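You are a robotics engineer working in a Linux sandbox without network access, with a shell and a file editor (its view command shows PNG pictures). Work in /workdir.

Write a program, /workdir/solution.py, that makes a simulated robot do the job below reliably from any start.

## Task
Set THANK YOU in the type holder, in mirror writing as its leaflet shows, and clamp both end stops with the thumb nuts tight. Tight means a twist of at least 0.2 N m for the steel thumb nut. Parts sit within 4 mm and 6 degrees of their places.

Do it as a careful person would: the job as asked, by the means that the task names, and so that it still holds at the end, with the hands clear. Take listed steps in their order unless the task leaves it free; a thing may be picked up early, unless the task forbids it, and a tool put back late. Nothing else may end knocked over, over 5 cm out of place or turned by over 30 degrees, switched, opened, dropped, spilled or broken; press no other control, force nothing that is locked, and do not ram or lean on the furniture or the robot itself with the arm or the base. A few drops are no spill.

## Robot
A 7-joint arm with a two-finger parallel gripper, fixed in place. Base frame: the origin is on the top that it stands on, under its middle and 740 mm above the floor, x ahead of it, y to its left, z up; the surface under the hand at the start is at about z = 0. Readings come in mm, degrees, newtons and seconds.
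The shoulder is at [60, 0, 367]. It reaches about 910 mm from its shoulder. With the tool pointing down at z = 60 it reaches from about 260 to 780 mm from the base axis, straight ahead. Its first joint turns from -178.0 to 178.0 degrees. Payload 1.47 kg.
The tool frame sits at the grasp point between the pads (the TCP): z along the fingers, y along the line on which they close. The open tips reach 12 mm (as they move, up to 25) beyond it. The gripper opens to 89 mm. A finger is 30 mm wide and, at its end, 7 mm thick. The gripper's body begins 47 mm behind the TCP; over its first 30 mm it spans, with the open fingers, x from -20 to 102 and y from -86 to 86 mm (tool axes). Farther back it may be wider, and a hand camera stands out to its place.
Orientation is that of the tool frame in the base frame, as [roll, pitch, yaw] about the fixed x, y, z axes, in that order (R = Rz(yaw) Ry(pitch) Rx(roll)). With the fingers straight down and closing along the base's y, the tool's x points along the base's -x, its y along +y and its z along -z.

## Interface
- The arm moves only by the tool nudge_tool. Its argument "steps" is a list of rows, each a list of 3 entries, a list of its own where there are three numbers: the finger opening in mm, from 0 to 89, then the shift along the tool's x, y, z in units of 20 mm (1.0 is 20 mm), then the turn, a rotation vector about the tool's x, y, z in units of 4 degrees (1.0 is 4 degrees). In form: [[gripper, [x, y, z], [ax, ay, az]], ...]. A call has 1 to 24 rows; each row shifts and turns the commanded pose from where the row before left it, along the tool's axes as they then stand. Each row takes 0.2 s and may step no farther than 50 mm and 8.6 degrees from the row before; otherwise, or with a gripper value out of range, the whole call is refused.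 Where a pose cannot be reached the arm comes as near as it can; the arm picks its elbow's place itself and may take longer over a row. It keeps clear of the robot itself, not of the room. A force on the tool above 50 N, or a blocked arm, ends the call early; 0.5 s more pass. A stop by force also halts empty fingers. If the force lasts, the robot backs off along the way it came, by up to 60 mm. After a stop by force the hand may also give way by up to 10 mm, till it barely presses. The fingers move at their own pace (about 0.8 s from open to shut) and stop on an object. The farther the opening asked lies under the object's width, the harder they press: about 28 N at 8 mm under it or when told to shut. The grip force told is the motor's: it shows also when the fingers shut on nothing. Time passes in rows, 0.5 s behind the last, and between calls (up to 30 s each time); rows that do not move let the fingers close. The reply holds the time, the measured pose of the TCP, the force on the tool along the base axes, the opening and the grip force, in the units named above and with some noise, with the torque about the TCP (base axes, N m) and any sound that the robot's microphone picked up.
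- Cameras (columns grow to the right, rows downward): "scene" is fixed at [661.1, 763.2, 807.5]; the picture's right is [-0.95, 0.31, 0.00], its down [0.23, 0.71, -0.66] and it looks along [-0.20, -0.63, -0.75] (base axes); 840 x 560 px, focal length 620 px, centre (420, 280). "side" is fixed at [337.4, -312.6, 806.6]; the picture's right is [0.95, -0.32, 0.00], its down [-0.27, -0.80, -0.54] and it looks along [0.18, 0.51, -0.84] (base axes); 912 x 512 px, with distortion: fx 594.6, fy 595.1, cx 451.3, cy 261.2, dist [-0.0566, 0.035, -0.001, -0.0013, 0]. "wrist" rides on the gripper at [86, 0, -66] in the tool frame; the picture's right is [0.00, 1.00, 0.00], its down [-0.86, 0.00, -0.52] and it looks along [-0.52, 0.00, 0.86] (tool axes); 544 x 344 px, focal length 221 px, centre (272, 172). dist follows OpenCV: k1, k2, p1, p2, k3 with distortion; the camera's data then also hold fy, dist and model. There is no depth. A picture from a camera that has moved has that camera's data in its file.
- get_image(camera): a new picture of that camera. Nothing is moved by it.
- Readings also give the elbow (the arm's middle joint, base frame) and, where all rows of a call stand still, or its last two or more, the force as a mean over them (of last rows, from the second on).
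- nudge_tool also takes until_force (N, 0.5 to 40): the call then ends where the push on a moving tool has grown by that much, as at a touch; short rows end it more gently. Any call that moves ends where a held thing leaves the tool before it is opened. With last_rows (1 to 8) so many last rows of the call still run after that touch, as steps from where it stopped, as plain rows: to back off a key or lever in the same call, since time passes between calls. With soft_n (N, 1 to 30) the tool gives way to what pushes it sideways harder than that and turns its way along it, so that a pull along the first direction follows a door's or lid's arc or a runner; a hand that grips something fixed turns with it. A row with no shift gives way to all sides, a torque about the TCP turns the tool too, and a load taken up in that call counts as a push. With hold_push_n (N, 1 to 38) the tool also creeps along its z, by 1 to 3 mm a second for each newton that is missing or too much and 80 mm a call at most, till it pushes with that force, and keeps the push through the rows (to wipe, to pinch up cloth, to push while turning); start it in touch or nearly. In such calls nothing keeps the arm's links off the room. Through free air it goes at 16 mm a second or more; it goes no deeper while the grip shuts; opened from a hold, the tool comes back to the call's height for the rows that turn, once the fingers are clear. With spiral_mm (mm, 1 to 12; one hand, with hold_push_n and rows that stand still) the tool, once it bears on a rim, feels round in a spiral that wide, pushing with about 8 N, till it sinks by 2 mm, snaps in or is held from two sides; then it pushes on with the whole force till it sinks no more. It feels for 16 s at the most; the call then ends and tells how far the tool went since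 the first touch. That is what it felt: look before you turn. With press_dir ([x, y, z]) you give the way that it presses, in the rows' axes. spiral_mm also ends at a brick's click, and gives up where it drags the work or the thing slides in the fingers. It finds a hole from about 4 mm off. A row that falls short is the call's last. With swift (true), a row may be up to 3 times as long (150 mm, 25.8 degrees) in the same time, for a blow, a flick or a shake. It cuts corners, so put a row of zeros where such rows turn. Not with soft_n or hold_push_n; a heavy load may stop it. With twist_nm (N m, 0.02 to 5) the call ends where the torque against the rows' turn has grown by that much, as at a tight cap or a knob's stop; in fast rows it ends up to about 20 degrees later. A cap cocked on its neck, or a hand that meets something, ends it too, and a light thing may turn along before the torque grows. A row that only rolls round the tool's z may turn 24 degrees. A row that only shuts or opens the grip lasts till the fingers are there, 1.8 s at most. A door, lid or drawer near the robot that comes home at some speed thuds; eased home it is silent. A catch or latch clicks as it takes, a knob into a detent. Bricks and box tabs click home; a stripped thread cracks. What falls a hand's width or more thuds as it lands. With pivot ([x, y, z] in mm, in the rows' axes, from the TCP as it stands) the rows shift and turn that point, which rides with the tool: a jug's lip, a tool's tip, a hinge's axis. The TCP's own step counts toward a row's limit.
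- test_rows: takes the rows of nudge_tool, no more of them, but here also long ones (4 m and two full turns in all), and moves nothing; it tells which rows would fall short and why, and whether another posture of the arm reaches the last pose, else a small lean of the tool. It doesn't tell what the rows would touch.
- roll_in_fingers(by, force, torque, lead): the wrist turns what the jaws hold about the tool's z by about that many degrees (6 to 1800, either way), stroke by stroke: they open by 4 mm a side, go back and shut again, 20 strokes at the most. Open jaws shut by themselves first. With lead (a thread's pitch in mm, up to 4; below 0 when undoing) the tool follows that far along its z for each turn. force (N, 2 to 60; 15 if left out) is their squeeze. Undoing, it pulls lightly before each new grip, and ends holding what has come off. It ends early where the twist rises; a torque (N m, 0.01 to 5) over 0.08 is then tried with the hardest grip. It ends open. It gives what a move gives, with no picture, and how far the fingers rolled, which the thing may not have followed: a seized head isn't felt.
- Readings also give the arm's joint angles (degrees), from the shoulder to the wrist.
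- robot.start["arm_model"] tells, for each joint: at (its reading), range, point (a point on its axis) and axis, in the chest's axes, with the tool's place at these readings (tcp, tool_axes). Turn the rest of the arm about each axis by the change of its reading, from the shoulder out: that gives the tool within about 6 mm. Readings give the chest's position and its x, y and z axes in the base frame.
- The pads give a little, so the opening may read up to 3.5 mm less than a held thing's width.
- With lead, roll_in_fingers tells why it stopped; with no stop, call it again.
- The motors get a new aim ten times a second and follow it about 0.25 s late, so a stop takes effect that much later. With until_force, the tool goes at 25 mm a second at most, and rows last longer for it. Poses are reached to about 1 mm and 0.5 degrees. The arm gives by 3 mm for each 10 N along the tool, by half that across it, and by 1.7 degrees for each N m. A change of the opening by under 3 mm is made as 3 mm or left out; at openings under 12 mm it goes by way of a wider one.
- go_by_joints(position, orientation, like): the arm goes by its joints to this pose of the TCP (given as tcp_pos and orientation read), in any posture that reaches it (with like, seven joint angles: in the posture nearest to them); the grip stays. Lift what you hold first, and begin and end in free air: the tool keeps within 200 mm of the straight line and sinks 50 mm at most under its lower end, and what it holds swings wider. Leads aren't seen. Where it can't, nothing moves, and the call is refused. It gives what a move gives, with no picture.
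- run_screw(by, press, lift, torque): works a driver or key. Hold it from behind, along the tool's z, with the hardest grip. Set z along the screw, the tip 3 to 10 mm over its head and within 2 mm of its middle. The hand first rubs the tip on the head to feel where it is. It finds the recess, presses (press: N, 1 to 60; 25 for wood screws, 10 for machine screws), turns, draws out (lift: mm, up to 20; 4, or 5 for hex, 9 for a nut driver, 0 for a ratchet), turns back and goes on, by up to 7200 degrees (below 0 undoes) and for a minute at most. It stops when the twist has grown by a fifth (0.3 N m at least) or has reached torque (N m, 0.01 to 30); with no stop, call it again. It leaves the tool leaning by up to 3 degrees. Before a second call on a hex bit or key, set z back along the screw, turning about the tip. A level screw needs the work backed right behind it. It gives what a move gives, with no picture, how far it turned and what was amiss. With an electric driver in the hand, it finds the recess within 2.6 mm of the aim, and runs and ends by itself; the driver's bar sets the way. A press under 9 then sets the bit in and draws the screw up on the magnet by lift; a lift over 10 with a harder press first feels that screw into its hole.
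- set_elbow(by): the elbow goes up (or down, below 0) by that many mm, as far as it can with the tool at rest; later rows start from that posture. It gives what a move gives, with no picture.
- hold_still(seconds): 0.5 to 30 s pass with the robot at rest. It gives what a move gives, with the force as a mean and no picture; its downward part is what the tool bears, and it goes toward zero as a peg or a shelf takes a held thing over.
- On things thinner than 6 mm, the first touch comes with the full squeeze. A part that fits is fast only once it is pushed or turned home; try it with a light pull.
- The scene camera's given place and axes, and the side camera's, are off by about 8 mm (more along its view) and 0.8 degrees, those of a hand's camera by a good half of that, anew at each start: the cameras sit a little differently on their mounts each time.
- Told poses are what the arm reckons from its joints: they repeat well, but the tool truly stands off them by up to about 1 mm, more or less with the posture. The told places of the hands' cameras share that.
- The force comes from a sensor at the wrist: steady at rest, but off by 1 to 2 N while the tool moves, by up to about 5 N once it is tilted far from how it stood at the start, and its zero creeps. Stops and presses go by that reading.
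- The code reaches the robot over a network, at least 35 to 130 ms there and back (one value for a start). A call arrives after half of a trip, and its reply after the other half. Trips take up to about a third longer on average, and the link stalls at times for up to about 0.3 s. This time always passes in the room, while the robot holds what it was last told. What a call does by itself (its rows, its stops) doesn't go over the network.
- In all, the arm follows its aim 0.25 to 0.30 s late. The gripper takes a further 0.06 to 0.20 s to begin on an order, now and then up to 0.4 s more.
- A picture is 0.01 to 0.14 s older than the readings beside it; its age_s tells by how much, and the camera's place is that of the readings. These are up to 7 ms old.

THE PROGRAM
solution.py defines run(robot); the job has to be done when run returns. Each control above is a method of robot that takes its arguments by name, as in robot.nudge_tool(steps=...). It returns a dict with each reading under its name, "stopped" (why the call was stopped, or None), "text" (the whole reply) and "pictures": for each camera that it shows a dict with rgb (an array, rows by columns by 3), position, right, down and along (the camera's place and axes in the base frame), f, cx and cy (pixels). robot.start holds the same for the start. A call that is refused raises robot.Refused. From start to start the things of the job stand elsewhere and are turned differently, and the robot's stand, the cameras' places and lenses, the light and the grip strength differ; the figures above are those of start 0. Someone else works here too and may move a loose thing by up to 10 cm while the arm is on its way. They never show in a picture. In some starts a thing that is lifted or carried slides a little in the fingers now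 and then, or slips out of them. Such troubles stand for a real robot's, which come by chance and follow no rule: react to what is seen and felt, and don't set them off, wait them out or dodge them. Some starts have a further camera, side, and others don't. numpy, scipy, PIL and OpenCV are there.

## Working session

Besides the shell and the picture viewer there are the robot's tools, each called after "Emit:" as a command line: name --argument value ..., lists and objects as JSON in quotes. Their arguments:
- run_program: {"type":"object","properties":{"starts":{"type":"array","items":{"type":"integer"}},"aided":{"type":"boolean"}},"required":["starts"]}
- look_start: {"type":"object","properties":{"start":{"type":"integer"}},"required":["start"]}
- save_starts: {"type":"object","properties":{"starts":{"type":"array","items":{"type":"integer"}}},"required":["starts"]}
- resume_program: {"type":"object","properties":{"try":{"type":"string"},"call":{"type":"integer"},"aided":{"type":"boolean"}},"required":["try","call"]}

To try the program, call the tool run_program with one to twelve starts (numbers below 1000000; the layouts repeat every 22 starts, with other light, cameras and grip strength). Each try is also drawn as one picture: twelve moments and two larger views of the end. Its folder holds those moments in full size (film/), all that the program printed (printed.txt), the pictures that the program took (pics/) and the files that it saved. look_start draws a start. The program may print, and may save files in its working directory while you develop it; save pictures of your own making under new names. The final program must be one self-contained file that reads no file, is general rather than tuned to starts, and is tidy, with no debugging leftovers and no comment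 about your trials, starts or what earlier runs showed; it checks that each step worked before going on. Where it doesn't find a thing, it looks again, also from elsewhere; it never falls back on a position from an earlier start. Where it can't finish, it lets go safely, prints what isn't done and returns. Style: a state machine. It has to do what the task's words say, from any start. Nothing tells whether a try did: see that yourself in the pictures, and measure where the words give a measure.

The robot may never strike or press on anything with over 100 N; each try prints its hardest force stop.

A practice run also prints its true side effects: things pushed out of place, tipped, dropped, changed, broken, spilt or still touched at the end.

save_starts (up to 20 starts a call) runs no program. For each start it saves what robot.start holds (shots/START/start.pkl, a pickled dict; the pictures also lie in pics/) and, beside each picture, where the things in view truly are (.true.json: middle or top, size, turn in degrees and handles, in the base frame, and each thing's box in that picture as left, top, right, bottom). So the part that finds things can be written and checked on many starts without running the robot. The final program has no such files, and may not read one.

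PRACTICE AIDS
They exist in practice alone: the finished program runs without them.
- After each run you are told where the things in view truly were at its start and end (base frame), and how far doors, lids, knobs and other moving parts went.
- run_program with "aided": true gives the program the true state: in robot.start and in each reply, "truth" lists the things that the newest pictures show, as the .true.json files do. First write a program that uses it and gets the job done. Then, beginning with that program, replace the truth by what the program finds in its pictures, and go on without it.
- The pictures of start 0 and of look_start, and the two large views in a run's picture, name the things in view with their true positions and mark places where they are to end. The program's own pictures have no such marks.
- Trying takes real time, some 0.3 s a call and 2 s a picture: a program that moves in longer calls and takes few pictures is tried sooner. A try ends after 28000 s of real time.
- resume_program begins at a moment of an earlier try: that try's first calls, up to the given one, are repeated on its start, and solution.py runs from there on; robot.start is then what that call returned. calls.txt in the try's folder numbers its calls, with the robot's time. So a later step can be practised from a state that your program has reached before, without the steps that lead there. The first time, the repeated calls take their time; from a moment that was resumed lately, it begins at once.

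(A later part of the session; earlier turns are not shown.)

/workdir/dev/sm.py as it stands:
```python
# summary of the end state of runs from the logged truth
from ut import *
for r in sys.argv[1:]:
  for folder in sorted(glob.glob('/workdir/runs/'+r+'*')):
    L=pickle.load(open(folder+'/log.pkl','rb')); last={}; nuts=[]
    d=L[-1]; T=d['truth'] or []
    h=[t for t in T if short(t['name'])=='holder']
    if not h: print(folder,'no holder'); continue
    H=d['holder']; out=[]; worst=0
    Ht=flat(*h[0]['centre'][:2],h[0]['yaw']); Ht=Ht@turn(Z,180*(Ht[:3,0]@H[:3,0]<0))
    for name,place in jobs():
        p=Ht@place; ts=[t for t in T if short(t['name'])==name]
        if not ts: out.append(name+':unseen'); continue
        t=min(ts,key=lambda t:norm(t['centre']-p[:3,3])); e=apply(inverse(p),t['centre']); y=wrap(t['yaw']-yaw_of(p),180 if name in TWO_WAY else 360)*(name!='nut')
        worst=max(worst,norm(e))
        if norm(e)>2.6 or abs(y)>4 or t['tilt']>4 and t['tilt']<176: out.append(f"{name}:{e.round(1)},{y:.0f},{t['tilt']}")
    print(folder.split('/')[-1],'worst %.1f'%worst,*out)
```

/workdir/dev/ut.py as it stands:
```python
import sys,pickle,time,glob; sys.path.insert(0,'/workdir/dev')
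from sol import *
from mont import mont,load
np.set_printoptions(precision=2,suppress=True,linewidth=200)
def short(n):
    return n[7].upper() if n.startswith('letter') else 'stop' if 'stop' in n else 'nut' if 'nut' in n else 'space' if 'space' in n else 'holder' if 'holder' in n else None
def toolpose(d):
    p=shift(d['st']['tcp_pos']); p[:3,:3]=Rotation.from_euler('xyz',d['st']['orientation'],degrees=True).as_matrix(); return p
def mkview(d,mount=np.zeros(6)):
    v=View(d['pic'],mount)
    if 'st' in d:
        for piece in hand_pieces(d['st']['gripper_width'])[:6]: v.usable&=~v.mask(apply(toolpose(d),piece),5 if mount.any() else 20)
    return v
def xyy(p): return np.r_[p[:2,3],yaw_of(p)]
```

View /workdir/dev/a.png

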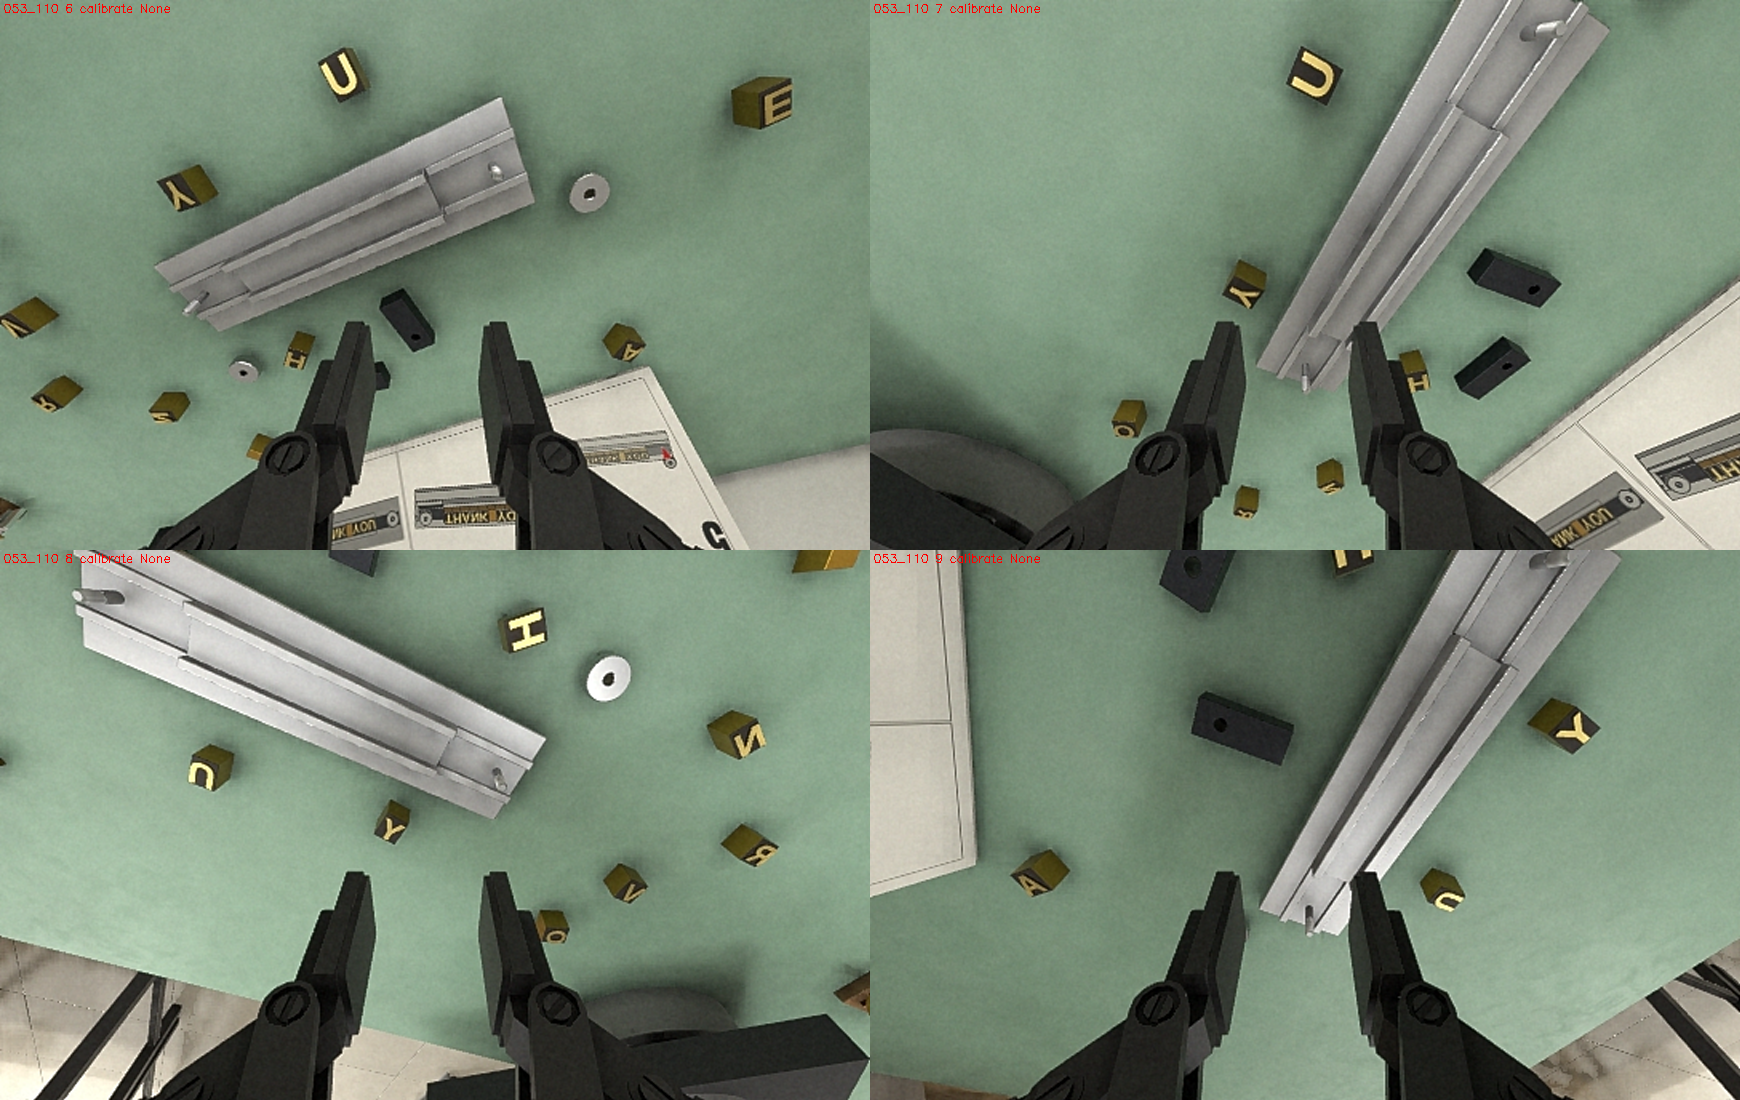

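Emit:
run_program --starts '[111,112,113,114,115,116,117,118,119,120,121,122]' --aided true

```text
start 111: the program ran to its end; ended at 854 s after 557 calls; force stops 0; side effects: none; picture: runs/054_start111/film.png
truly, at the start (base frame, mm): type holder middle [198.0, 399.0, 19.0], turned 159.0 degrees; letter t type middle [243.0, 769.0, 12.0], turned 120.0 degrees; letter h type middle [317.0, 259.0, 12.0], turned -16.0 degrees; letter a type middle [282.0, 521.0, 12.0], turned 146.0 degrees; letter n type middle [343.0, 120.0, 12.0], turned 137.0 degrees; letter k type middle [176.0, 513.0, 12.0], turned -74.0 degrees; brass space middle [250.0, 221.0, 10.0], turned 172.0 degrees; letter y type middle [88.0, 519.0, 12.0], turned 141.0 degrees; letter o type middle [235.0, 144.0, 12.0], turned 4.0 degrees; letter u type middle [275.0, 670.0, 12.0], turned -103.0 degrees; black end stop middle [163.0, 730.0, 8.0], turned -119.0 degrees; black end stop middle [165.0, 150.0, 8.0], turned -132.0 degrees; steel thumb nut middle [382.0, 706.0, 7.0], turned 70.0 degrees; steel thumb nut middle [426.0, 110.0, 7.0], turned 57.0 degrees; letter r type middle [270.0, 30.0, 12.0], turned -90.0 degrees; letter v type middle [200.0, 90.0, 12.0], turned -90.0 degrees
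truly, at the end (base frame, mm): type holder middle [198.0, 398.0, 19.0], turned 159.0 degrees; letter t type middle [134.0, 423.0, 32.0], turned 159.0 degrees; letter h type middle [149.0, 417.0, 32.0], turned 159.0 degrees; letter a type middle [165.0, 411.0, 32.0], turned 159.0 degrees; letter n type middle [181.0, 404.0, 32.0], turned -21.0 degrees; letter k type middle [197.0, 398.0, 32.0], turned 159.0 degrees; brass space middle [212.0, 392.0, 30.0], turned -21.0 degrees; letter y type middle [227.0, 386.0, 32.0], turned 159.0 degrees; letter o type middle [244.0, 380.0, 32.0], turned -21.0 degrees; letter u type middle [261.0, 374.0, 32.0], turned 158.0 degrees; black end stop middle [293.0, 361.0, 19.0], turned -22.0 degrees; black end stop middle [102.0, 436.0, 19.0], turned 159.0 degrees; steel thumb nut middle [304.0, 356.0, 33.0], turned 76.0 degrees; steel thumb nut middle [91.0, 440.0, 33.0], turned -96.0 degrees; letter e type middle [270.0, 615.0, 12.0], turned -87.0 degrees; letter v type middle [200.0, 90.0, 12.0], turned -90.0 degrees
THANK YOU is set and both end stops are clamped.
10 stop is no longer where it was

start 112: the program ran to its end; ended at 859 s after 575 calls; force stops 0; side effects: none; picture: runs/054_start112/film.png
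truly, at the start (base frame, mm): type holder middle [123.0, 350.0, 19.0], turned -30.0 degrees; letter t type middle [186.0, 510.0, 12.0], turned 154.0 degrees; letter h type middle [174.0, 22.0, 12.0], turned 58.0 degrees; letter a type middle [258.0, 739.0, 12.0], turned 129.0 degrees; letter n type middle [317.0, 188.0, 12.0], turned -163.0 degrees; letter k type middle [155.0, 633.0, 12.0], turned 70.0 degrees; brass space middle [301.0, 102.0, 10.0], turned 109.0 degrees; letter y type middle [415.0, 605.0, 12.0], turned 83.0 degrees; letter o type middle [239.0, 190.0, 12.0], turned -97.0 degrees; letter u type middle [287.0, 383.0, 12.0], turned -172.0 degrees; black end stop middle [390.0, 362.0, 8.0], turned -9.0 degrees; black end stop middle [381.0, 228.0, 8.0], turned -20.0 degrees; steel thumb nut middle [348.0, 452.0, 7.0], turned 51.0 degrees; steel thumb nut middle [381.0, 116.0, 7.0], turned 69.0 degrees; letter v type middle [200.0, 90.0, 12.0], turned -90.0 degrees; letter r type middle [270.0, 30.0, 12.0], turned -90.0 degrees
truly, at the end (base frame, mm): type holder middle [123.0, 350.0, 19.0], turned -30.0 degrees; letter t type middle [64.0, 383.0, 32.0], turned 151.0 degrees; letter h type middle [78.0, 375.0, 32.0], turned 151.0 degrees; letter a type middle [93.0, 367.0, 32.0], turned 151.0 degrees; letter n type middle [108.0, 358.0, 32.0], turned -29.0 degrees; letter k type middle [123.0, 350.0, 32.0], turned 150.0 degrees; brass space middle [137.0, 342.0, 30.0], turned -30.0 degrees; letter y type middle [150.0, 334.0, 32.0], turned 150.0 degrees; letter o type middle [166.0, 325.0, 32.0], turned 151.0 degrees; letter u type middle [181.0, 317.0, 32.0], turned 151.0 degrees; black end stop middle [34.0, 400.0, 19.0], turned 151.0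 degrees; black end stop middle [212.0, 299.0, 19.0], turned -29.0 degrees; steel thumb nut middle [23.0, 406.0, 33.0], turned -143.0 degrees; steel thumb nut middle [223.0, 293.0, 33.0], turned 91.0 degrees; letter v type middle [200.0, 90.0, 12.0], turned -90.0 degrees; letter e type middle [270.0, 615.0, 12.0], turned -87.0 degrees
THANK YOU is set and both end stops are clamped.
1 H slipped out of fingers; 1 H has slid in fingers; 10 holder is not where it was

start 113: the program ran to its end; ended at 931 s after 602 calls; force stops 0; side effects: none; picture: runs/054_start113/film.png
truly, at the start (base frame, mm): type holder middle [190.0, 350.0, 19.0], turned -90.0 degrees; letter t type middle [91.0, 392.0, 12.0], turned 174.0 degrees; letter h type middle [101.0, 249.0, 12.0], turned -169.0 degrees; letter a type middle [250.0, 566.0, 12.0], turned 126.0 degrees; letter n type middle [298.0, 36.0, 12.0], turned 110.0 degrees; letter k type middle [321.0, 598.0, 12.0], turned 60.0 degrees; brass space middle [411.0, 38.0, 10.0], turned 2.0 degrees; letter y type middle [69.0, 749.0, 12.0], turned 32.0 degrees; letter o type middle [274.0, 128.0, 12.0], turned -160.0 degrees; letter u type middle [273.0, 676.0, 12.0], turned -91.0 degrees; black end stop middle [291.0, 467.0, 8.0], turned -61.0 degrees; black end stop middle [226.0, 95.0, 8.0], turned -79.0 degrees; steel thumb nut middle [392.0, 717.0, 7.0], turned 36.0 degrees; steel thumb nut middle [317.0, 245.0, 7.0], turned -17.0 degrees; type leaflet middle [498.0, 330.0, 133.0], turned -92.0 degrees; stamped proof lid middle [540.0, -20.0, 13.0], turned -96.0 degrees
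truly, at the end (base frame, mm): type holder middle [205.0, 355.0, 19.0], turned -85.0 degrees; letter t type middle [199.0, 424.0, 32.0], turned 95.0 degrees; letter h type middle [201.0, 408.0, 32.0], turned 95.0 degrees; letter a type middle [203.0, 390.0, 32.0], turned 95.0 degrees; letter n type middle [204.0, 373.0, 32.0], turned -85.0 degrees; letter k type middle [206.0, 356.0, 32.0], turned 95.0 degrees; brass space middle [207.0, 340.0, 30.0], turned 95.0 degrees; letter y type middle [208.0, 324.0, 32.0], turned 95.0 degrees; letter o type middle [210.0, 307.0, 32.0], turned -85.0 degrees; letter u type middle [211.0, 289.0, 32.0], turned 95.0 degrees; black end stop middle [196.0, 458.0, 19.0], turned 96.0 degrees; black end stop middle [215.0, 253.0, 19.0], turned -85.0 degrees; steel thumb nut middle [215.0, 241.0, 33.0], turned 114.0 degrees; steel thumb nut middle [196.0, 469.0, 33.0], turned 162.0 degrees; letter v type middle [150.0, 90.0, 12.0], turned -90.0 degrees; letter e type middle [220.0, 615.0, 12.0], turned -87.0 degrees
THANK YOU is set and both end stops are clamped.
0 holder stands in way of ; 10 stop is no longer where it was ; 10 stop slipped out of fingers; 11 nut has slid in fingers

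start 114: the program ran to its end; ended at 941 s after 608 calls; force stops 0; side effects: none; picture: runs/054_start114/film.png
truly, at the start (base frame, mm): type holder middle [240.0, -141.0, 19.0], turned -114.0 degrees; letter t type middle [553.0, -315.0, 12.0], turned 108.0 degrees; letter h type middle [-69.0, -313.0, 12.0], turned 145.0 degrees; letter a type middle [580.0, -453.0, 12.0], turned 75.0 degrees; letter n type middle [-103.0, -439.0, 12.0], turned 71.0 degrees; letter k type middle [471.0, -305.0, 12.0], turned 121.0 degrees; brass space middle [20.0, -309.0, 10.0], turned -138.0 degrees; letter y type middle [557.0, -106.0, 12.0], turned -99.0 degrees; letter o type middle [64.0, -343.0, 12.0], turned -29.0 degrees; letter u type middle [478.0, -257.0, 12.0], turned -90.0 degrees; black end stop middle [295.0, -365.0, 8.0], turned 102.0 degrees; black end stop middle [-166.0, -315.0, 8.0], turned -90.0 degrees; steel thumb nut middle [59.0, -223.0, 7.0], turned -44.0 degrees; steel thumb nut middle [-17.0, -252.0, 7.0], turned 19.0 degrees; type leaflet middle [262.0, -528.0, 133.0], turned -179.0 degrees; letter e type middle [515.0, -270.0, 12.0], turned -177.0 degrees
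truly, at the end (base frame, mm): type holder middle [240.0, -141.0, 19.0], turned -114.0 degrees; letter t type middle [267.0, -79.0, 32.0], turned 66.0 degrees; letter h type middle [260.0, -94.0, 32.0], turned 66.0 degrees; letter a type middle [254.0, -110.0, 32.0], turned 66.0 degrees; letter n type middle [247.0, -125.0, 32.0], turned 66.0 degrees; letter k type middle [240.0, -141.0, 32.0], turned 66.0 degrees; brass space middle [233.0, -155.0, 30.0], turned 66.0 degrees; letter y type middle [227.0, -170.0, 32.0], turned 66.0 degrees; letter o type middle [220.0, -186.0, 32.0], turned -114.0 degrees; letter u type middle [213.0, -202.0, 32.0], turned 66.0 degrees; black end stop middle [281.0, -47.0, 19.0], turned 66.0 degrees; black end stop middle [198.0, -235.0, 19.0], turned -114.0 degrees; steel thumb nut middle [286.0, -36.0, 33.0], turned -102.0 degrees; steel thumb nut middle [193.0, -246.0, 33.0], turned -125.0 degrees; letter v type middle [-10.0, -200.0, 12.0], turned -180.0 degrees; letter e type middle [515.0, -270.0, 12.0], turned -177.0 degrees
THANK YOU is set and both end stops are clamped.
3 N slipped out of fingers; 6 Y slipped out of fingers; 11 nut has slid in fingers; 12 nut has slid in fingers

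start 115: the program ran to its end; ended at 799 s after 564 calls; force stops 0; side effects: none; picture: runs/054_start115/film.png
truly, at the start (base frame, mm): type holder middle [358.0, 41.0, 19.0], turned -143.0 degrees; letter t type middle [324.0, 213.0, 12.0], turned 165.0 degrees; letter h type middle [188.0, -146.0, 12.0], turned 171.0 degrees; letter a type middle [504.0, 263.0, 12.0], turned -18.0 degrees; letter n type middle [162.0, -290.0, 12.0], turned 33.0 degrees; letter k type middle [354.0, 248.0, 12.0], turned -47.0 degrees; brass space middle [209.0, 116.0, 10.0], turned 27.0 degrees; letter y type middle [191.0, 34.0, 12.0], turned -26.0 degrees; letter o type middle [259.0, -172.0, 12.0], turned 24.0 degrees; letter u type middle [438.0, -58.0, 12.0], turned 139.0 degrees; black end stop middle [462.0, 14.0, 8.0], turned 69.0 degrees; black end stop middle [339.0, -245.0, 8.0], turned -109.0 degrees; steel thumb nut middle [357.0, 348.0, 7.0], turned -169.0 degrees; steel thumb nut middle [188.0, -252.0, 7.0], turned 49.0 degrees; letter e type middle [555.0, 244.0, 12.0], turned -132.0 degrees; type leaflet middle [620.0, -111.0, 133.0], turned -139.0 degrees
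truly, at the end (base frame, mm): type holder middle [366.0, 28.0, 19.0], turned -138.0 degrees; letter t type middle [417.0, 73.0, 32.0], turned 42.0 degrees; letter h type middle [405.0, 62.0, 32.0], turned 42.0 degrees; letter a type middle [392.0, 51.0, 32.0], turned 42.0 degrees; letter n type middle [379.0, 39.0, 32.0], turned 42.0 degrees; letter k type middle [367.0, 28.0, 32.0], turned 42.0 degrees; brass space middle [354.0, 17.0, 30.0], turned 42.0 degrees; letter y type middle [343.0, 6.0, 32.0], turned 42.0 degrees; letter o type middle [330.0, -5.0, 32.0], turned 42.0 degrees; letter u type middle [317.0, -17.0, 32.0], turned 42.0 degrees; black end stop middle [442.0, 97.0, 19.0], turned 42.0 degrees; black end stop middle [290.0, -42.0, 19.0], turned -138.0 degrees; steel thumb nut middle [281.0, -49.0, 33.0], turned 74.0 degrees; steel thumb nut middle [451.0, 105.0, 33.0], turned -100.0 degrees; letter v type middle [134.0, -78.0, 12.0], turned -135.0 degrees; type leaflet middle [620.0, -111.0, 133.0], turned -139.0 degrees
THANK YOU is set and both end stops are clamped.
0 holder stands in way of ; rows [7.00 0.00 -2.00 163.00 -1.00 16.; WOULD would fall short: row 23 (row 23; rows [28.00 -14.00 -2.00 176.00 39.00

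start 116: the program ran to its end; ended at 908 s after 603 calls; force stops 0; side effects: none; picture: runs/054_start116/film.png
truly, at the start (base frame, mm): type holder middle [88.0, 366.0, 19.0], turned -6.0 degrees; letter t type middle [133.0, 495.0, 12.0], turned 78.0 degrees; letter h type middle [389.0, 132.0, 12.0], turned -27.0 degrees; letter a type middle [195.0, 475.0, 12.0], turned 45.0 degrees; letter n type middle [224.0, 171.0, 12.0], turned 114.0 degrees; letter k type middle [215.0, 724.0, 12.0], turned -132.0 degrees; brass space middle [137.0, 224.0, 10.0], turned 123.0 degrees; letter y type middle [347.0, 494.0, 12.0], turned 65.0 degrees; letter o type middle [298.0, 379.0, 12.0], turned -35.0 degrees; letter u type middle [26.0, 665.0, 12.0], turned 110.0 degrees; black end stop middle [276.0, 589.0, 8.0], turned -103.0 degrees; black end stop middle [334.0, 285.0, 8.0], turned 145.0 degrees; steel thumb nut middle [102.0, 636.0, 7.0], turned -122.0 degrees; steel thumb nut middle [243.0, 225.0, 7.0], turned 112.0 degrees
truly, at the end (base frame, mm): type holder middle [88.0, 366.0, 19.0], turned -6.0 degrees; letter t type middle [20.0, 374.0, 32.0], turned 174.0 degrees; letter h type middle [36.0, 371.0, 32.0], turned 174.0 degrees; letter a type middle [54.0, 370.0, 32.0], turned 174.0 degrees; letter n type middle [71.0, 368.0, 32.0], turned -6.0 degrees; letter k type middle [88.0, 366.0, 32.0], turned 174.0 degrees; brass space middle [103.0, 364.0, 30.0], turned 174.0 degrees; letter y type middle [119.0, 362.0, 32.0], turned 174.0 degrees; letter o type middle [138.0, 360.0, 32.0], turned 174.0 degrees; letter u type middle [155.0, 358.0, 32.0], turned 174.0 degrees; black end stop middle [189.0, 355.0, 19.0],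 turned -6.0 degrees; black end stop middle [-14.0, 377.0, 19.0], turned 174.0 degrees; steel thumb nut middle [202.0, 353.0, 33.0], turned 42.0 degrees; steel thumb nut middle [-26.0, 378.0, 33.0], turned 123.0 degrees; letter v type middle [150.0, 140.0, 12.0], turned -90.0 degrees; letter r type middle [220.0, 80.0, 12.0], turned -90.0 degrees
THANK YOU is set and both end stops are clamped.
1 H slipped out of fingers; rows [37.00 -18.00 -13.00 162.00 -47.0; 1 H has slid in fingers

start 117: the program ran to its end; ended at 646 s after 464 calls; force stops 0; side effects: none; picture: runs/054_start117/film.png
truly, at the start (base frame, mm): type holder middle [108.0, 438.0, 19.0], turned -80.0 degrees; letter t type middle [354.0, 493.0, 12.0], turned 135.0 degrees; letter h type middle [376.0, 3.0, 12.0], turned -12.0 degrees; letter a type middle [412.0, 149.0, 12.0], turned -45.0 degrees; letter n type middle [286.0, 4.0, 12.0], turned -168.0 degrees; letter k type middle [454.0, 571.0, 12.0], turned 82.0 degrees; brass space middle [253.0, 234.0, 10.0], turned 121.0 degrees; letter y type middle [272.0, 702.0, 12.0], turned 108.0 degrees; letter o type middle [358.0, 73.0, 12.0], turned 167.0 degrees; letter u type middle [258.0, 315.0, 12.0], turned 35.0 degrees; black end stop middle [371.0, 309.0, 8.0], turned 170.0 degrees; black end stop middle [300.0, 68.0, 8.0], turned 78.0 degrees; steel thumb nut middle [309.0, 389.0, 7.0], turned 111.0 degrees; steel thumb nut middle [404.0, -122.0, 7.0], turned 180.0 degrees; type leaflet middle [563.0, 221.0, 133.0], turned -94.0 degrees; letter e type middle [270.0, 515.0, 12.0], turned -87.0 degrees
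truly, at the end (base frame, mm): type holder middle [108.0, 438.0, 19.0], turned -80.0 degrees; letter t type middle [96.0, 504.0, 32.0], turned 100.0 degrees; letter h type middle [99.0, 488.0, 32.0], turned 100.0 degrees; letter a type middle [102.0, 470.0, 32.0], turned 100.0 degrees; letter n type middle [105.0, 453.0, 32.0], turned 100.0 degrees; letter k type middle [108.0, 436.0, 32.0], turned 100.0 degrees; brass space middle [112.0, 421.0, 30.0], turned 100.0 degrees; letter y type middle [114.0, 405.0, 32.0], turned 100.0 degrees; letter o type middle [117.0, 388.0, 32.0], turned -80.0 degrees; letter u type middle [120.0, 371.0, 32.0], turned 100.0 degrees; black end stop middle [90.0, 539.0, 19.0], turned 101.0 degrees; black end stop middle [127.0, 337.0, 19.0], turned -80.0 degrees; steel thumb nut middle [88.0, 551.0, 33.0], turned 110.0 degrees; steel thumb nut middle [128.0, 325.0, 33.0], turned 179.0 degrees; letter e type middle [270.0, 515.0, 12.0], turned -87.0 degrees
THANK YOU is set and both end stops are clamped.

start 118: the program ran to its end; ended at 787 s after 544 calls; force stops 0; side effects: none; picture: runs/054_start118/film.png
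truly, at the start (base frame, mm): type holder middle [222.0, 350.0, 19.0], turned 86.0 degrees; letter t type middle [269.0, 627.0, 12.0], turned 126.0 degrees; letter h type middle [373.0, 426.0, 12.0], turned 25.0 degrees; letter a type middle [305.0, 495.0, 12.0], turned -49.0 degrees; letter n type middle [187.0, 30.0, 12.0], turned 102.0 degrees; letter k type middle [233.0, 749.0, 12.0], turned 123.0 degrees; brass space middle [361.0, 185.0, 10.0], turned 111.0 degrees; letter y type middle [23.0, 562.0, 12.0], turned -86.0 degrees; letter o type middle [313.0, 240.0, 12.0], turned 63.0 degrees; letter u type middle [420.0, 710.0, 12.0], turned -134.0 degrees; black end stop middle [361.0, 516.0, 8.0], turned -47.0 degrees; black end stop middle [331.0, 316.0, 8.0], turned 30.0 degrees; steel thumb nut middle [293.0, 674.0, 7.0], turned -73.0 degrees; steel thumb nut middle [305.0, 153.0, 7.0], turned 160.0 degrees; letter e type middle [220.0, 665.0, 12.0], turned -87.0 degrees
truly, at the end (base frame, mm): type holder middle [230.0, 355.0, 19.0], turned 86.0 degrees; letter t type middle [235.0, 423.0, 32.0], turned 86.0 degrees; letter h type middle [234.0, 406.0, 32.0], turned 86.0 degrees; letter a type middle [233.0, 388.0, 32.0], turned 86.0 degrees; letter n type middle [231.0, 371.0, 32.0], turned -94.0 degrees; letter k type middle [230.0, 354.0, 32.0], turned 86.0 degrees; brass space middle [228.0, 338.0, 30.0], turned 86.0 degrees; letter y type middle [228.0, 322.0, 32.0], turned 86.0 degrees; letter o type middle [227.0, 305.0, 32.0], turned 86.0 degrees; letter u type middle [225.0, 287.0, 32.0], turned 86.0 degrees; black end stop middle [222.0, 252.0, 19.0], turned -94.0 degrees; black end stop middle [237.0, 457.0, 19.0], turned 86.0 degrees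; steel thumb nut middle [222.0, 241.0, 33.0], turned -178.0 degrees; steel thumb nut middle [238.0, 469.0, 33.0], turned -63.0 degrees; letter v type middle [150.0, 140.0, 12.0], turned -90.0 degrees; letter r type middle [220.0, 80.0, 12.0], turned -90.0 degrees
THANK YOU is set and both end stops are clamped.
0 holder stands in way of

start 119: the program ran to its end; ended at 840 s after 586 calls; force stops 0; side effects: none; picture: runs/054_start119/film.png
truly, at the start (base frame, mm): type holder middle [245.0, 318.0, 19.0], turned 85.0 degrees; letter t type middle [144.0, 434.0, 12.0], turned 113.0 degrees; letter h type middle [347.0, -21.0, 12.0], turned -156.0 degrees; letter a type middle [210.0, 490.0, 12.0], turned -136.0 degrees; letter n type middle [313.0, 19.0, 12.0], turned 73.0 degrees; letter k type middle [137.0, 277.0, 12.0], turned 159.0 degrees; brass space middle [355.0, 246.0, 10.0], turned -109.0 degrees; letter y type middle [81.0, 342.0, 12.0], turned 127.0 degrees; letter o type middle [379.0, 305.0, 12.0], turned -20.0 degrees; letter u type middle [395.0, 552.0, 12.0], turned 127.0 degrees; black end stop middle [355.0, 424.0, 8.0], turned -142.0 degrees; black end stop middle [323.0, 157.0, 8.0], turned 90.0 degrees; steel thumb nut middle [127.0, 380.0, 7.0], turned -114.0 degrees; steel thumb nut middle [394.0, 149.0, 7.0], turned 58.0 degrees; type leaflet middle [570.0, 273.0, 133.0], turned -89.0 degrees; letter e type middle [270.0, 565.0, 12.0], turned -87.0 degrees
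truly, at the end (base frame, mm): type holder middle [245.0, 318.0, 19.0], turned 85.0 degrees; letter t type middle [251.0, 386.0, 32.0], turned 85.0 degrees; letter h type middle [249.0, 370.0, 32.0], turned 85.0 degrees; letter a type middle [247.0, 352.0, 32.0], turned 85.0 degrees; letter n type middle [246.0, 335.0, 32.0], turned 85.0 degrees; letter k type middle [245.0, 318.0, 32.0], turned 85.0 degrees; brass space middle [243.0, 302.0, 30.0], turned -95.0 degrees; letter y type middle [242.0, 287.0, 32.0], turned 85.0 degrees; letter o type middle [240.0, 269.0, 32.0], turned -95.0 degrees; letter u type middle [239.0, 251.0, 32.0], turned 85.0 degrees; black end stop middle [253.0, 420.0, 19.0], turned 85.0 degrees; black end stop middle [236.0, 215.0, 19.0], turned -94.0 degrees; steel thumb nut middle [235.0, 204.0, 33.0], turned 139.0 degrees; steel thumb nut middle [254.0, 432.0, 33.0], turned -139.0 degrees; letter e type middle [270.0, 565.0, 12.0], turned -87.0 degrees; letter v type middle [200.0, 40.0, 12.0], turned -90.0 degrees
THANK YOU is set and both end stops are clamped.
1 H slipped out of fingers; 1 H slipped out of fingers; 7 O slipped out of fingers

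start 120: the program ran to its end; ended at 754 s after 518 calls; force stops 0; side effects: none; picture: runs/054_start120/film.png
truly, at the start (base frame, mm): type holder middle [240.0, 300.0, 19.0], turned -90.0 degrees; letter t type middle [356.0, 245.0, 12.0], turned -111.0 degrees; letter h type middle [324.0, 307.0, 12.0], turned -16.0 degrees; letter a type middle [114.0, 479.0, 12.0], turned -78.0 degrees; letter n type middle [326.0, 154.0, 12.0], turned -155.0 degrees; letter k type middle [413.0, 585.0, 12.0], turned 106.0 degrees; brass space middle [411.0, 194.0, 10.0], turned -10.0 degrees; letter y type middle [166.0, 504.0, 12.0], turned -167.0 degrees; letter o type middle [481.0, 22.0, 12.0], turned -103.0 degrees; letter u type middle [304.0, 522.0, 12.0], turned -168.0 degrees; black end stop middle [312.0, 459.0, 8.0], turned -3.0 degrees; black end stop middle [386.0, 339.0, 8.0], turned 37.0 degrees; steel thumb nut middle [404.0, 435.0, 7.0], turned -129.0 degrees; steel thumb nut middle [401.0, 35.0, 7.0], turned 94.0 degrees; type leaflet middle [569.0, 285.0, 133.0], turned -88.0 degrees; stamped proof lid middle [590.0, -70.0, 13.0], turned -96.0 degrees
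truly, at the end (base frame, mm): type holder middle [240.0, 300.0, 19.0], turned -90.0 degrees; letter t type middle [240.0, 368.0, 32.0], turned 90.0 degrees; letter h type middle [240.0, 352.0, 32.0], turned 90.0 degrees; letter a type middle [240.0, 335.0, 32.0], turned 90.0 degrees; letter n type middle [240.0, 318.0, 32.0], turned 90.0 degrees; letter k type middle [240.0, 301.0, 32.0], turned 90.0 degrees; brass space middle [240.0, 285.0, 30.0], turned 90.0 degrees; letter y type middle [240.0, 269.0, 32.0], turned 90.0 degrees; letter o type middle [240.0, 251.0, 32.0], turned -90.0 degrees; letter u type middle [240.0, 234.0, 32.0], turned 90.0 degrees; black end stop middle [240.0, 197.0, 19.0], turned -90.0 degrees; black end stop middle [240.0, 403.0, 19.0], turned 90.0 degrees; steel thumb nut middle [240.0, 185.0, 33.0], turned 159.0 degrees; steel thumb nut middle [240.0, 415.0, 33.0], turned -97.0 degrees; letter v type middle [200.0, 40.0, 12.0], turned -90.0 degrees; letter e type middle [270.0, 565.0, 12.0], turned -87.0 degrees
THANK YOU is set and both end stops are clamped.
2 A has slid in fingers; 3 N has slid in fingers; 6 Y slipped out of fingers

start 121: the program ran to its end; ended at 908 s after 615 calls; force stops 0; side effects: none; picture: runs/054_start121/film.png
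truly, at the start (base frame, mm): type holder middle [346.0, 78.0, 19.0], turned -135.0 degrees; letter t type middle [529.0, 194.0, 12.0], turned 170.0 degrees; letter h type middle [160.0, -47.0, 12.0], turned 134.0 degrees; letter a type middle [582.0, 153.0, 12.0], turned 30.0 degrees; letter n type middle [333.0, -201.0, 12.0], turned 86.0 degrees; letter k type middle [527.0, 334.0, 12.0], turned -24.0 degrees; brass space middle [208.0, 76.0, 10.0], turned -134.0 degrees; letter y type middle [496.0, 299.0, 12.0], turned 4.0 degrees; letter o type middle [419.0, 39.0, 12.0], turned 125.0 degrees; letter u type middle [499.0, 79.0, 12.0], turned -58.0 degrees; black end stop middle [655.0, 268.0, 8.0], turned 142.0 degrees; black end stop middle [369.0, -142.0, 8.0], turned 30.0 degrees; steel thumb nut middle [411.0, 314.0, 7.0], turned 117.0 degrees; steel thumb nut middle [343.0, -53.0, 7.0], turned 162.0 degrees; type leaflet middle [628.0, -104.0, 133.0], turned -136.0 degrees; letter e type middle [555.0, 244.0, 12.0], turned -132.0 degrees
truly, at the end (base frame, mm): type holder middle [356.0, 66.0, 19.0], turned -130.0 degrees; letter t type middle [400.0, 117.0, 32.0], turned 50.0 degrees; letter h type middle [390.0, 105.0, 32.0], turned 50.0 degrees; letter a type middle [378.0, 92.0, 32.0], turned 50.0 degrees; letter n type middle [367.0, 79.0, 32.0], turned -130.0 degrees; letter k type middle [356.0, 66.0, 32.0], turned 50.0 degrees; brass space middle [346.0, 54.0, 30.0], turned -130.0 degrees; letter y type middle [336.0, 42.0, 32.0], turned 50.0 degrees; letter o type middle [325.0, 28.0, 32.0], turned 50.0 degrees; letter u type middle [313.0, 15.0, 32.0], turned 50.0 degrees; black end stop middle [290.0, -13.0, 19.0], turned -130.0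 degrees; black end stop middle [423.0, 144.0, 19.0], turned 50.0 degrees; steel thumb nut middle [282.0, -22.0, 33.0], turned 7.0 degrees; steel thumb nut middle [430.0, 154.0, 33.0], turned 164.0 degrees; letter v type middle [134.0, -78.0, 12.0], turned -135.0 degrees; letter e type middle [555.0, 244.0, 12.0], turned -132.0 degrees
THANK YOU is set and both end stops are clamped.
0 holder stands in way of ; 11 nut slipped out of fingers; rows [19.00 12.00 -4.00 146.00 -41.00 ; rows [-22.00 37.00 29.00 150.00 7.00 -

start 122: the program ran to its end; ended at 691 s after 487 calls; force stops 0; side effects: none; picture: runs/054_start122/film.png
truly, at the start (base frame, mm): type holder middle [240.0, 300.0, 19.0], turned -90.0 degrees; letter t type middle [99.0, 537.0, 12.0], turned 74.0 degrees; letter h type middle [384.0, 248.0, 12.0], turned -131.0 degrees; letter a type middle [338.0, 528.0, 12.0], turned -50.0 degrees; letter n type middle [346.0, -69.0, 12.0], turned -74.0 degrees; letter k type middle [111.0, 662.0, 12.0], turned 119.0 degrees; brass space middle [525.0, 89.0, 10.0], turned -46.0 degrees; letter y type middle [101.0, 585.0, 12.0], turned 66.0 degrees; letter o type middle [331.0, 6.0, 12.0], turned -57.0 degrees; letter u type middle [72.0, 453.0, 12.0], turned -56.0 degrees; black end stop middle [394.0, 335.0, 8.0], turned -138.0 degrees; black end stop middle [325.0, 302.0, 8.0], turned 45.0 degrees; steel thumb nut middle [423.0, 397.0, 7.0], turned -78.0 degrees; steel thumb nut middle [135.0, 252.0, 7.0], turned 137.0 degrees; type leaflet middle [564.0, 374.0, 133.0], turned -87.0 degrees; stamped proof lid middle [590.0, -70.0, 13.0], turned -96.0 degrees
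truly, at the end (base frame, mm): type holder middle [240.0, 300.0, 19.0], turned -90.0 degrees; letter t type middle [240.0, 368.0, 32.0], turned 90.0 degrees; letter h type middle [240.0, 352.0, 32.0], turned 90.0 degrees; letter a type middle [240.0, 335.0, 32.0], turned 90.0 degrees; letter n type middle [240.0, 317.0, 32.0], turned 90.0 degrees; letter k type middle [240.0, 301.0, 32.0], turned 90.0 degrees; brass space middle [240.0, 285.0, 30.0], turned -90.0 degrees; letter y type middle [240.0, 269.0, 32.0], turned 90.0 degrees; letter o type middle [240.0, 251.0, 32.0], turned 90.0 degrees; letter u type middle [240.0, 232.0, 32.0], turned 90.0 degrees; black end stop middle [240.0, 197.0, 19.0], turned -90.0 degrees; black end stop middle [240.0, 403.0, 19.0], turned 90.0 degrees; steel thumb nut middle [240.0, 185.0, 33.0], turned -149.0 degrees; steel thumb nut middle [240.0, 415.0, 33.0], turned 85.0 degrees; letter v type middle [200.0, 40.0, 12.0], turned -90.0 degrees; letter e type middle [270.0, 565.0, 12.0], turned -87.0 degrees
THANK YOU is set and both end stops are clamped.
rows [-92.00 -18.00 -3.00 171.00 -4.00; 11 fingers shut on nothing in plac
```

```bash
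cd /workdir; python3 dev/sm.py 053 054; for s in 115 116 121 122; do echo == $s; grep -B4 -A5 "REFUSED" runs/054_start$s/dbg.txt | cut -c1-210; done; grep -B8 -A22 "shut on nothing" runs/054_start122/dbg.txt | cut -c1-160
```

```text
053_start110 worst 1.6
054_start111 worst 1.7
054_start112 worst 1.6
054_start113 worst 2.2
054_start114 worst 1.4
054_start115 worst 1.5
054_start116 worst 1.7
054_start117 worst 1.6
054_start118 worst 1.1
054_start119 worst 1.4
054_start120 worst 1.8
054_start121 worst 1.4
054_start122 worst 1.8
== 115
check K <361.1 22.4 106.5|42.5>
  pic 46 call 169
choose K <361.1 22.4 106.5|42.5>
approach space <361.1 22.4 106.5|42.5>
  REFUSED go_by_joints it found no way there; nothing moved
! rows [7.00 0.00 -2.00 163.00 -1.00 16.00 -37.00] [34.00 -5.00 0.00 178.00 69.00 16.00 29.00] 47
! WOULD would fall short: row 23 (row 23: the arm would meet the robot's body; short by 7.0 mm and 5.0 degrees; another posture 
  REFUSED go_by_joints it found no way there; nothing moved
! rows [28.00 -14.00 -2.00 176.00 39.00 24.00 54.00] [34.00 -5.00 0.00 178.00 69.00 16.00 29.00] 20
  pic 47 call 181
  measured 0.17 <0.2 0.0 0.0|0.2> False 30.00 -15.00
take space <217.1 98.4 79.6|-63.7>
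! 5 the space lies awkwardly
== 116
  measured 0.22 <0.0 0.3 0.3|0.0> False 31.00 65.00
take H <374.1 163.3 78.8|-177.8>
! 1 the H lies awkwardly
set_down H <395.1 164.6 79.1|-177.3>
  REFUSED go_by_joints it found no way there; nothing moved
! rows [37.00 -18.00 -13.00 162.00 -47.00 18.00 -116.00] [88.00 40.00 -3.00 89.00 -39.00 92.00 141.00] 141
  stopped nudge_tool stopped in row 20: the force on the tool changed by as much as [259.4, 464.9, 29.1] [-0.2, 0.5, 0.1]
  put <275.9 449.8 13.3|137.6> [0.18 0.00 0.98]
examine H <228.5 491.3 57.2|-42.3>
  pic 31 call 110
== 121
  measured 0.46 <0.9 -0.6 0.0|0.0> False 41.11 75.00
take nut <450.0 115.8 79.0|149.8>
! 11 the nut lies awkwardly
set_down nut <460.4 109.8 75.7|149.7>
  REFUSED go_by_joints it found no way there; nothing moved
! rows [19.00 12.00 -4.00 146.00 -41.00 15.00 -96.00] [1.00 44.00 9.00 155.00 -3.00 -72.00 -8.00] 71
  stopped nudge_tool stopped in row 20: the force on the tool changed by as much as [503.4, 94.4, 26.8] [0.1, 0.1, 0.8]
  put <524.6 99.9 16.4|-23.7> [0.91 -0.24 -0.34]
examine nut <464.0 84.1 55.6|14.5>
  pic 88 call 360
--
  measured 0.71 <0.0 0.2 1.6|-0.0> False 42.00 55.00
take nut <490.1 74.9 75.4|-158.6>
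! 11 the nut lies awkwardly
set_down nut <514.4 84.5 79.0|-159.3>
  REFUSED go_by_joints it found no way there; nothing moved
! rows [-22.00 37.00 29.00 150.00 7.00 -37.00 150.00] [-47.00 70.00 40.00 150.00 -11.00 -66.00 -56.00] 79
  stopped nudge_tool stopped in row 20: the force on the tool changed by as much as [506.1, 67.5, 26.8] [1.1, 0.1, 0.3]
  put <525.5 74.9 12.3|20.9> [0.00 -0.00 1.00]
examine nut <467.4 52.3 55.8|21.2>
  pic 96 call 413
== 122
inspect None <40.7 -151.9 136.9|-90.0>
  things nut[135, 252] stop[325, 302] stop[395, 334] H[384, 248] nut[424, 397] A[339, 527] E[271, 565] K[111, 662] Y[101, 585] T[99, 537] U[72, 452] None[40, -120] None[10, -77] R[271, -20] None[111, 2] O[333, 
choose None <40.7 -151.9 136.9|-90.0>
approach T <40.7 -151.9 136.9|-90.0>
  REFUSED go_by_joints it found no way there; nothing moved
! rows [-92.00 -18.00 -3.00 171.00 -4.00 52.00 -2.00] [-91.00 -44.00 -3.00 153.00 -3.00 95.00 -2.00] 28
  pic 20 call 56
  measured 0.19 <0.7 -0.4 0.0|0.4> True 37.00 0
take T <96.1 528.3 85.8|73.9>
  pic 21 call 60
  down [0.06 0.32 -0.04] [-0.70 0.40 0.40]
check stop <239.9 189.0 93.4|89.7>
  pic 65 call 271
choose stop <239.9 189.0 93.4|89.7>
approach nut <239.9 189.0 93.4|89.7>
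  pic 66 call 277
  measured 0.33 <0.3 0.1 0.0|0.0> False 42.00 0.00
take nut <135.2 252.0 84.7|89.8>
! 11 the fingers shut on nothing in place of the nut
search nut <135.6 252.0 84.9|90.3>
  pic 67 call 284
  pic 68 call 286
  stray [155.30 340.44 12.00] 1.90
  stray [243.30 316.44 32.00] 1.59
  stray [247.30 368.44 7.00] 1.03
examine nut <135.9 252.3 200.1|-14.7>
  pic 69 call 288
  pic 70 call 290
  pic 71 call 292
  stray [156.10 341.24 12.00] 2.16
  stray [117.70 329.24 50.00] 0.58
! examined nut <155.6 340.3 6.5|8.5> [0.00 0.00 1.00] 0.25 3
inspect nut <165.8 345.1 91.1|-159.3>
  things nut[424, 397] E[271, 565] None[40, -120] None[10, -77] R[271, -20] V[200, 40] nut[156, 340]
choose nut <165.8 345.1 91.1|-159.3>
approach nut <165.8 345.1 91.1|-159.3>
  pic 72 call 295
  measured 0.29 <-0.0 0.4 0.0|-0.0> True 42.00 0
take nut <155.5 340.1 78.7|128.5>
  pic 73 call 299
  gripped 0.00 0.47 [-0.21 0.42 0.00]
```

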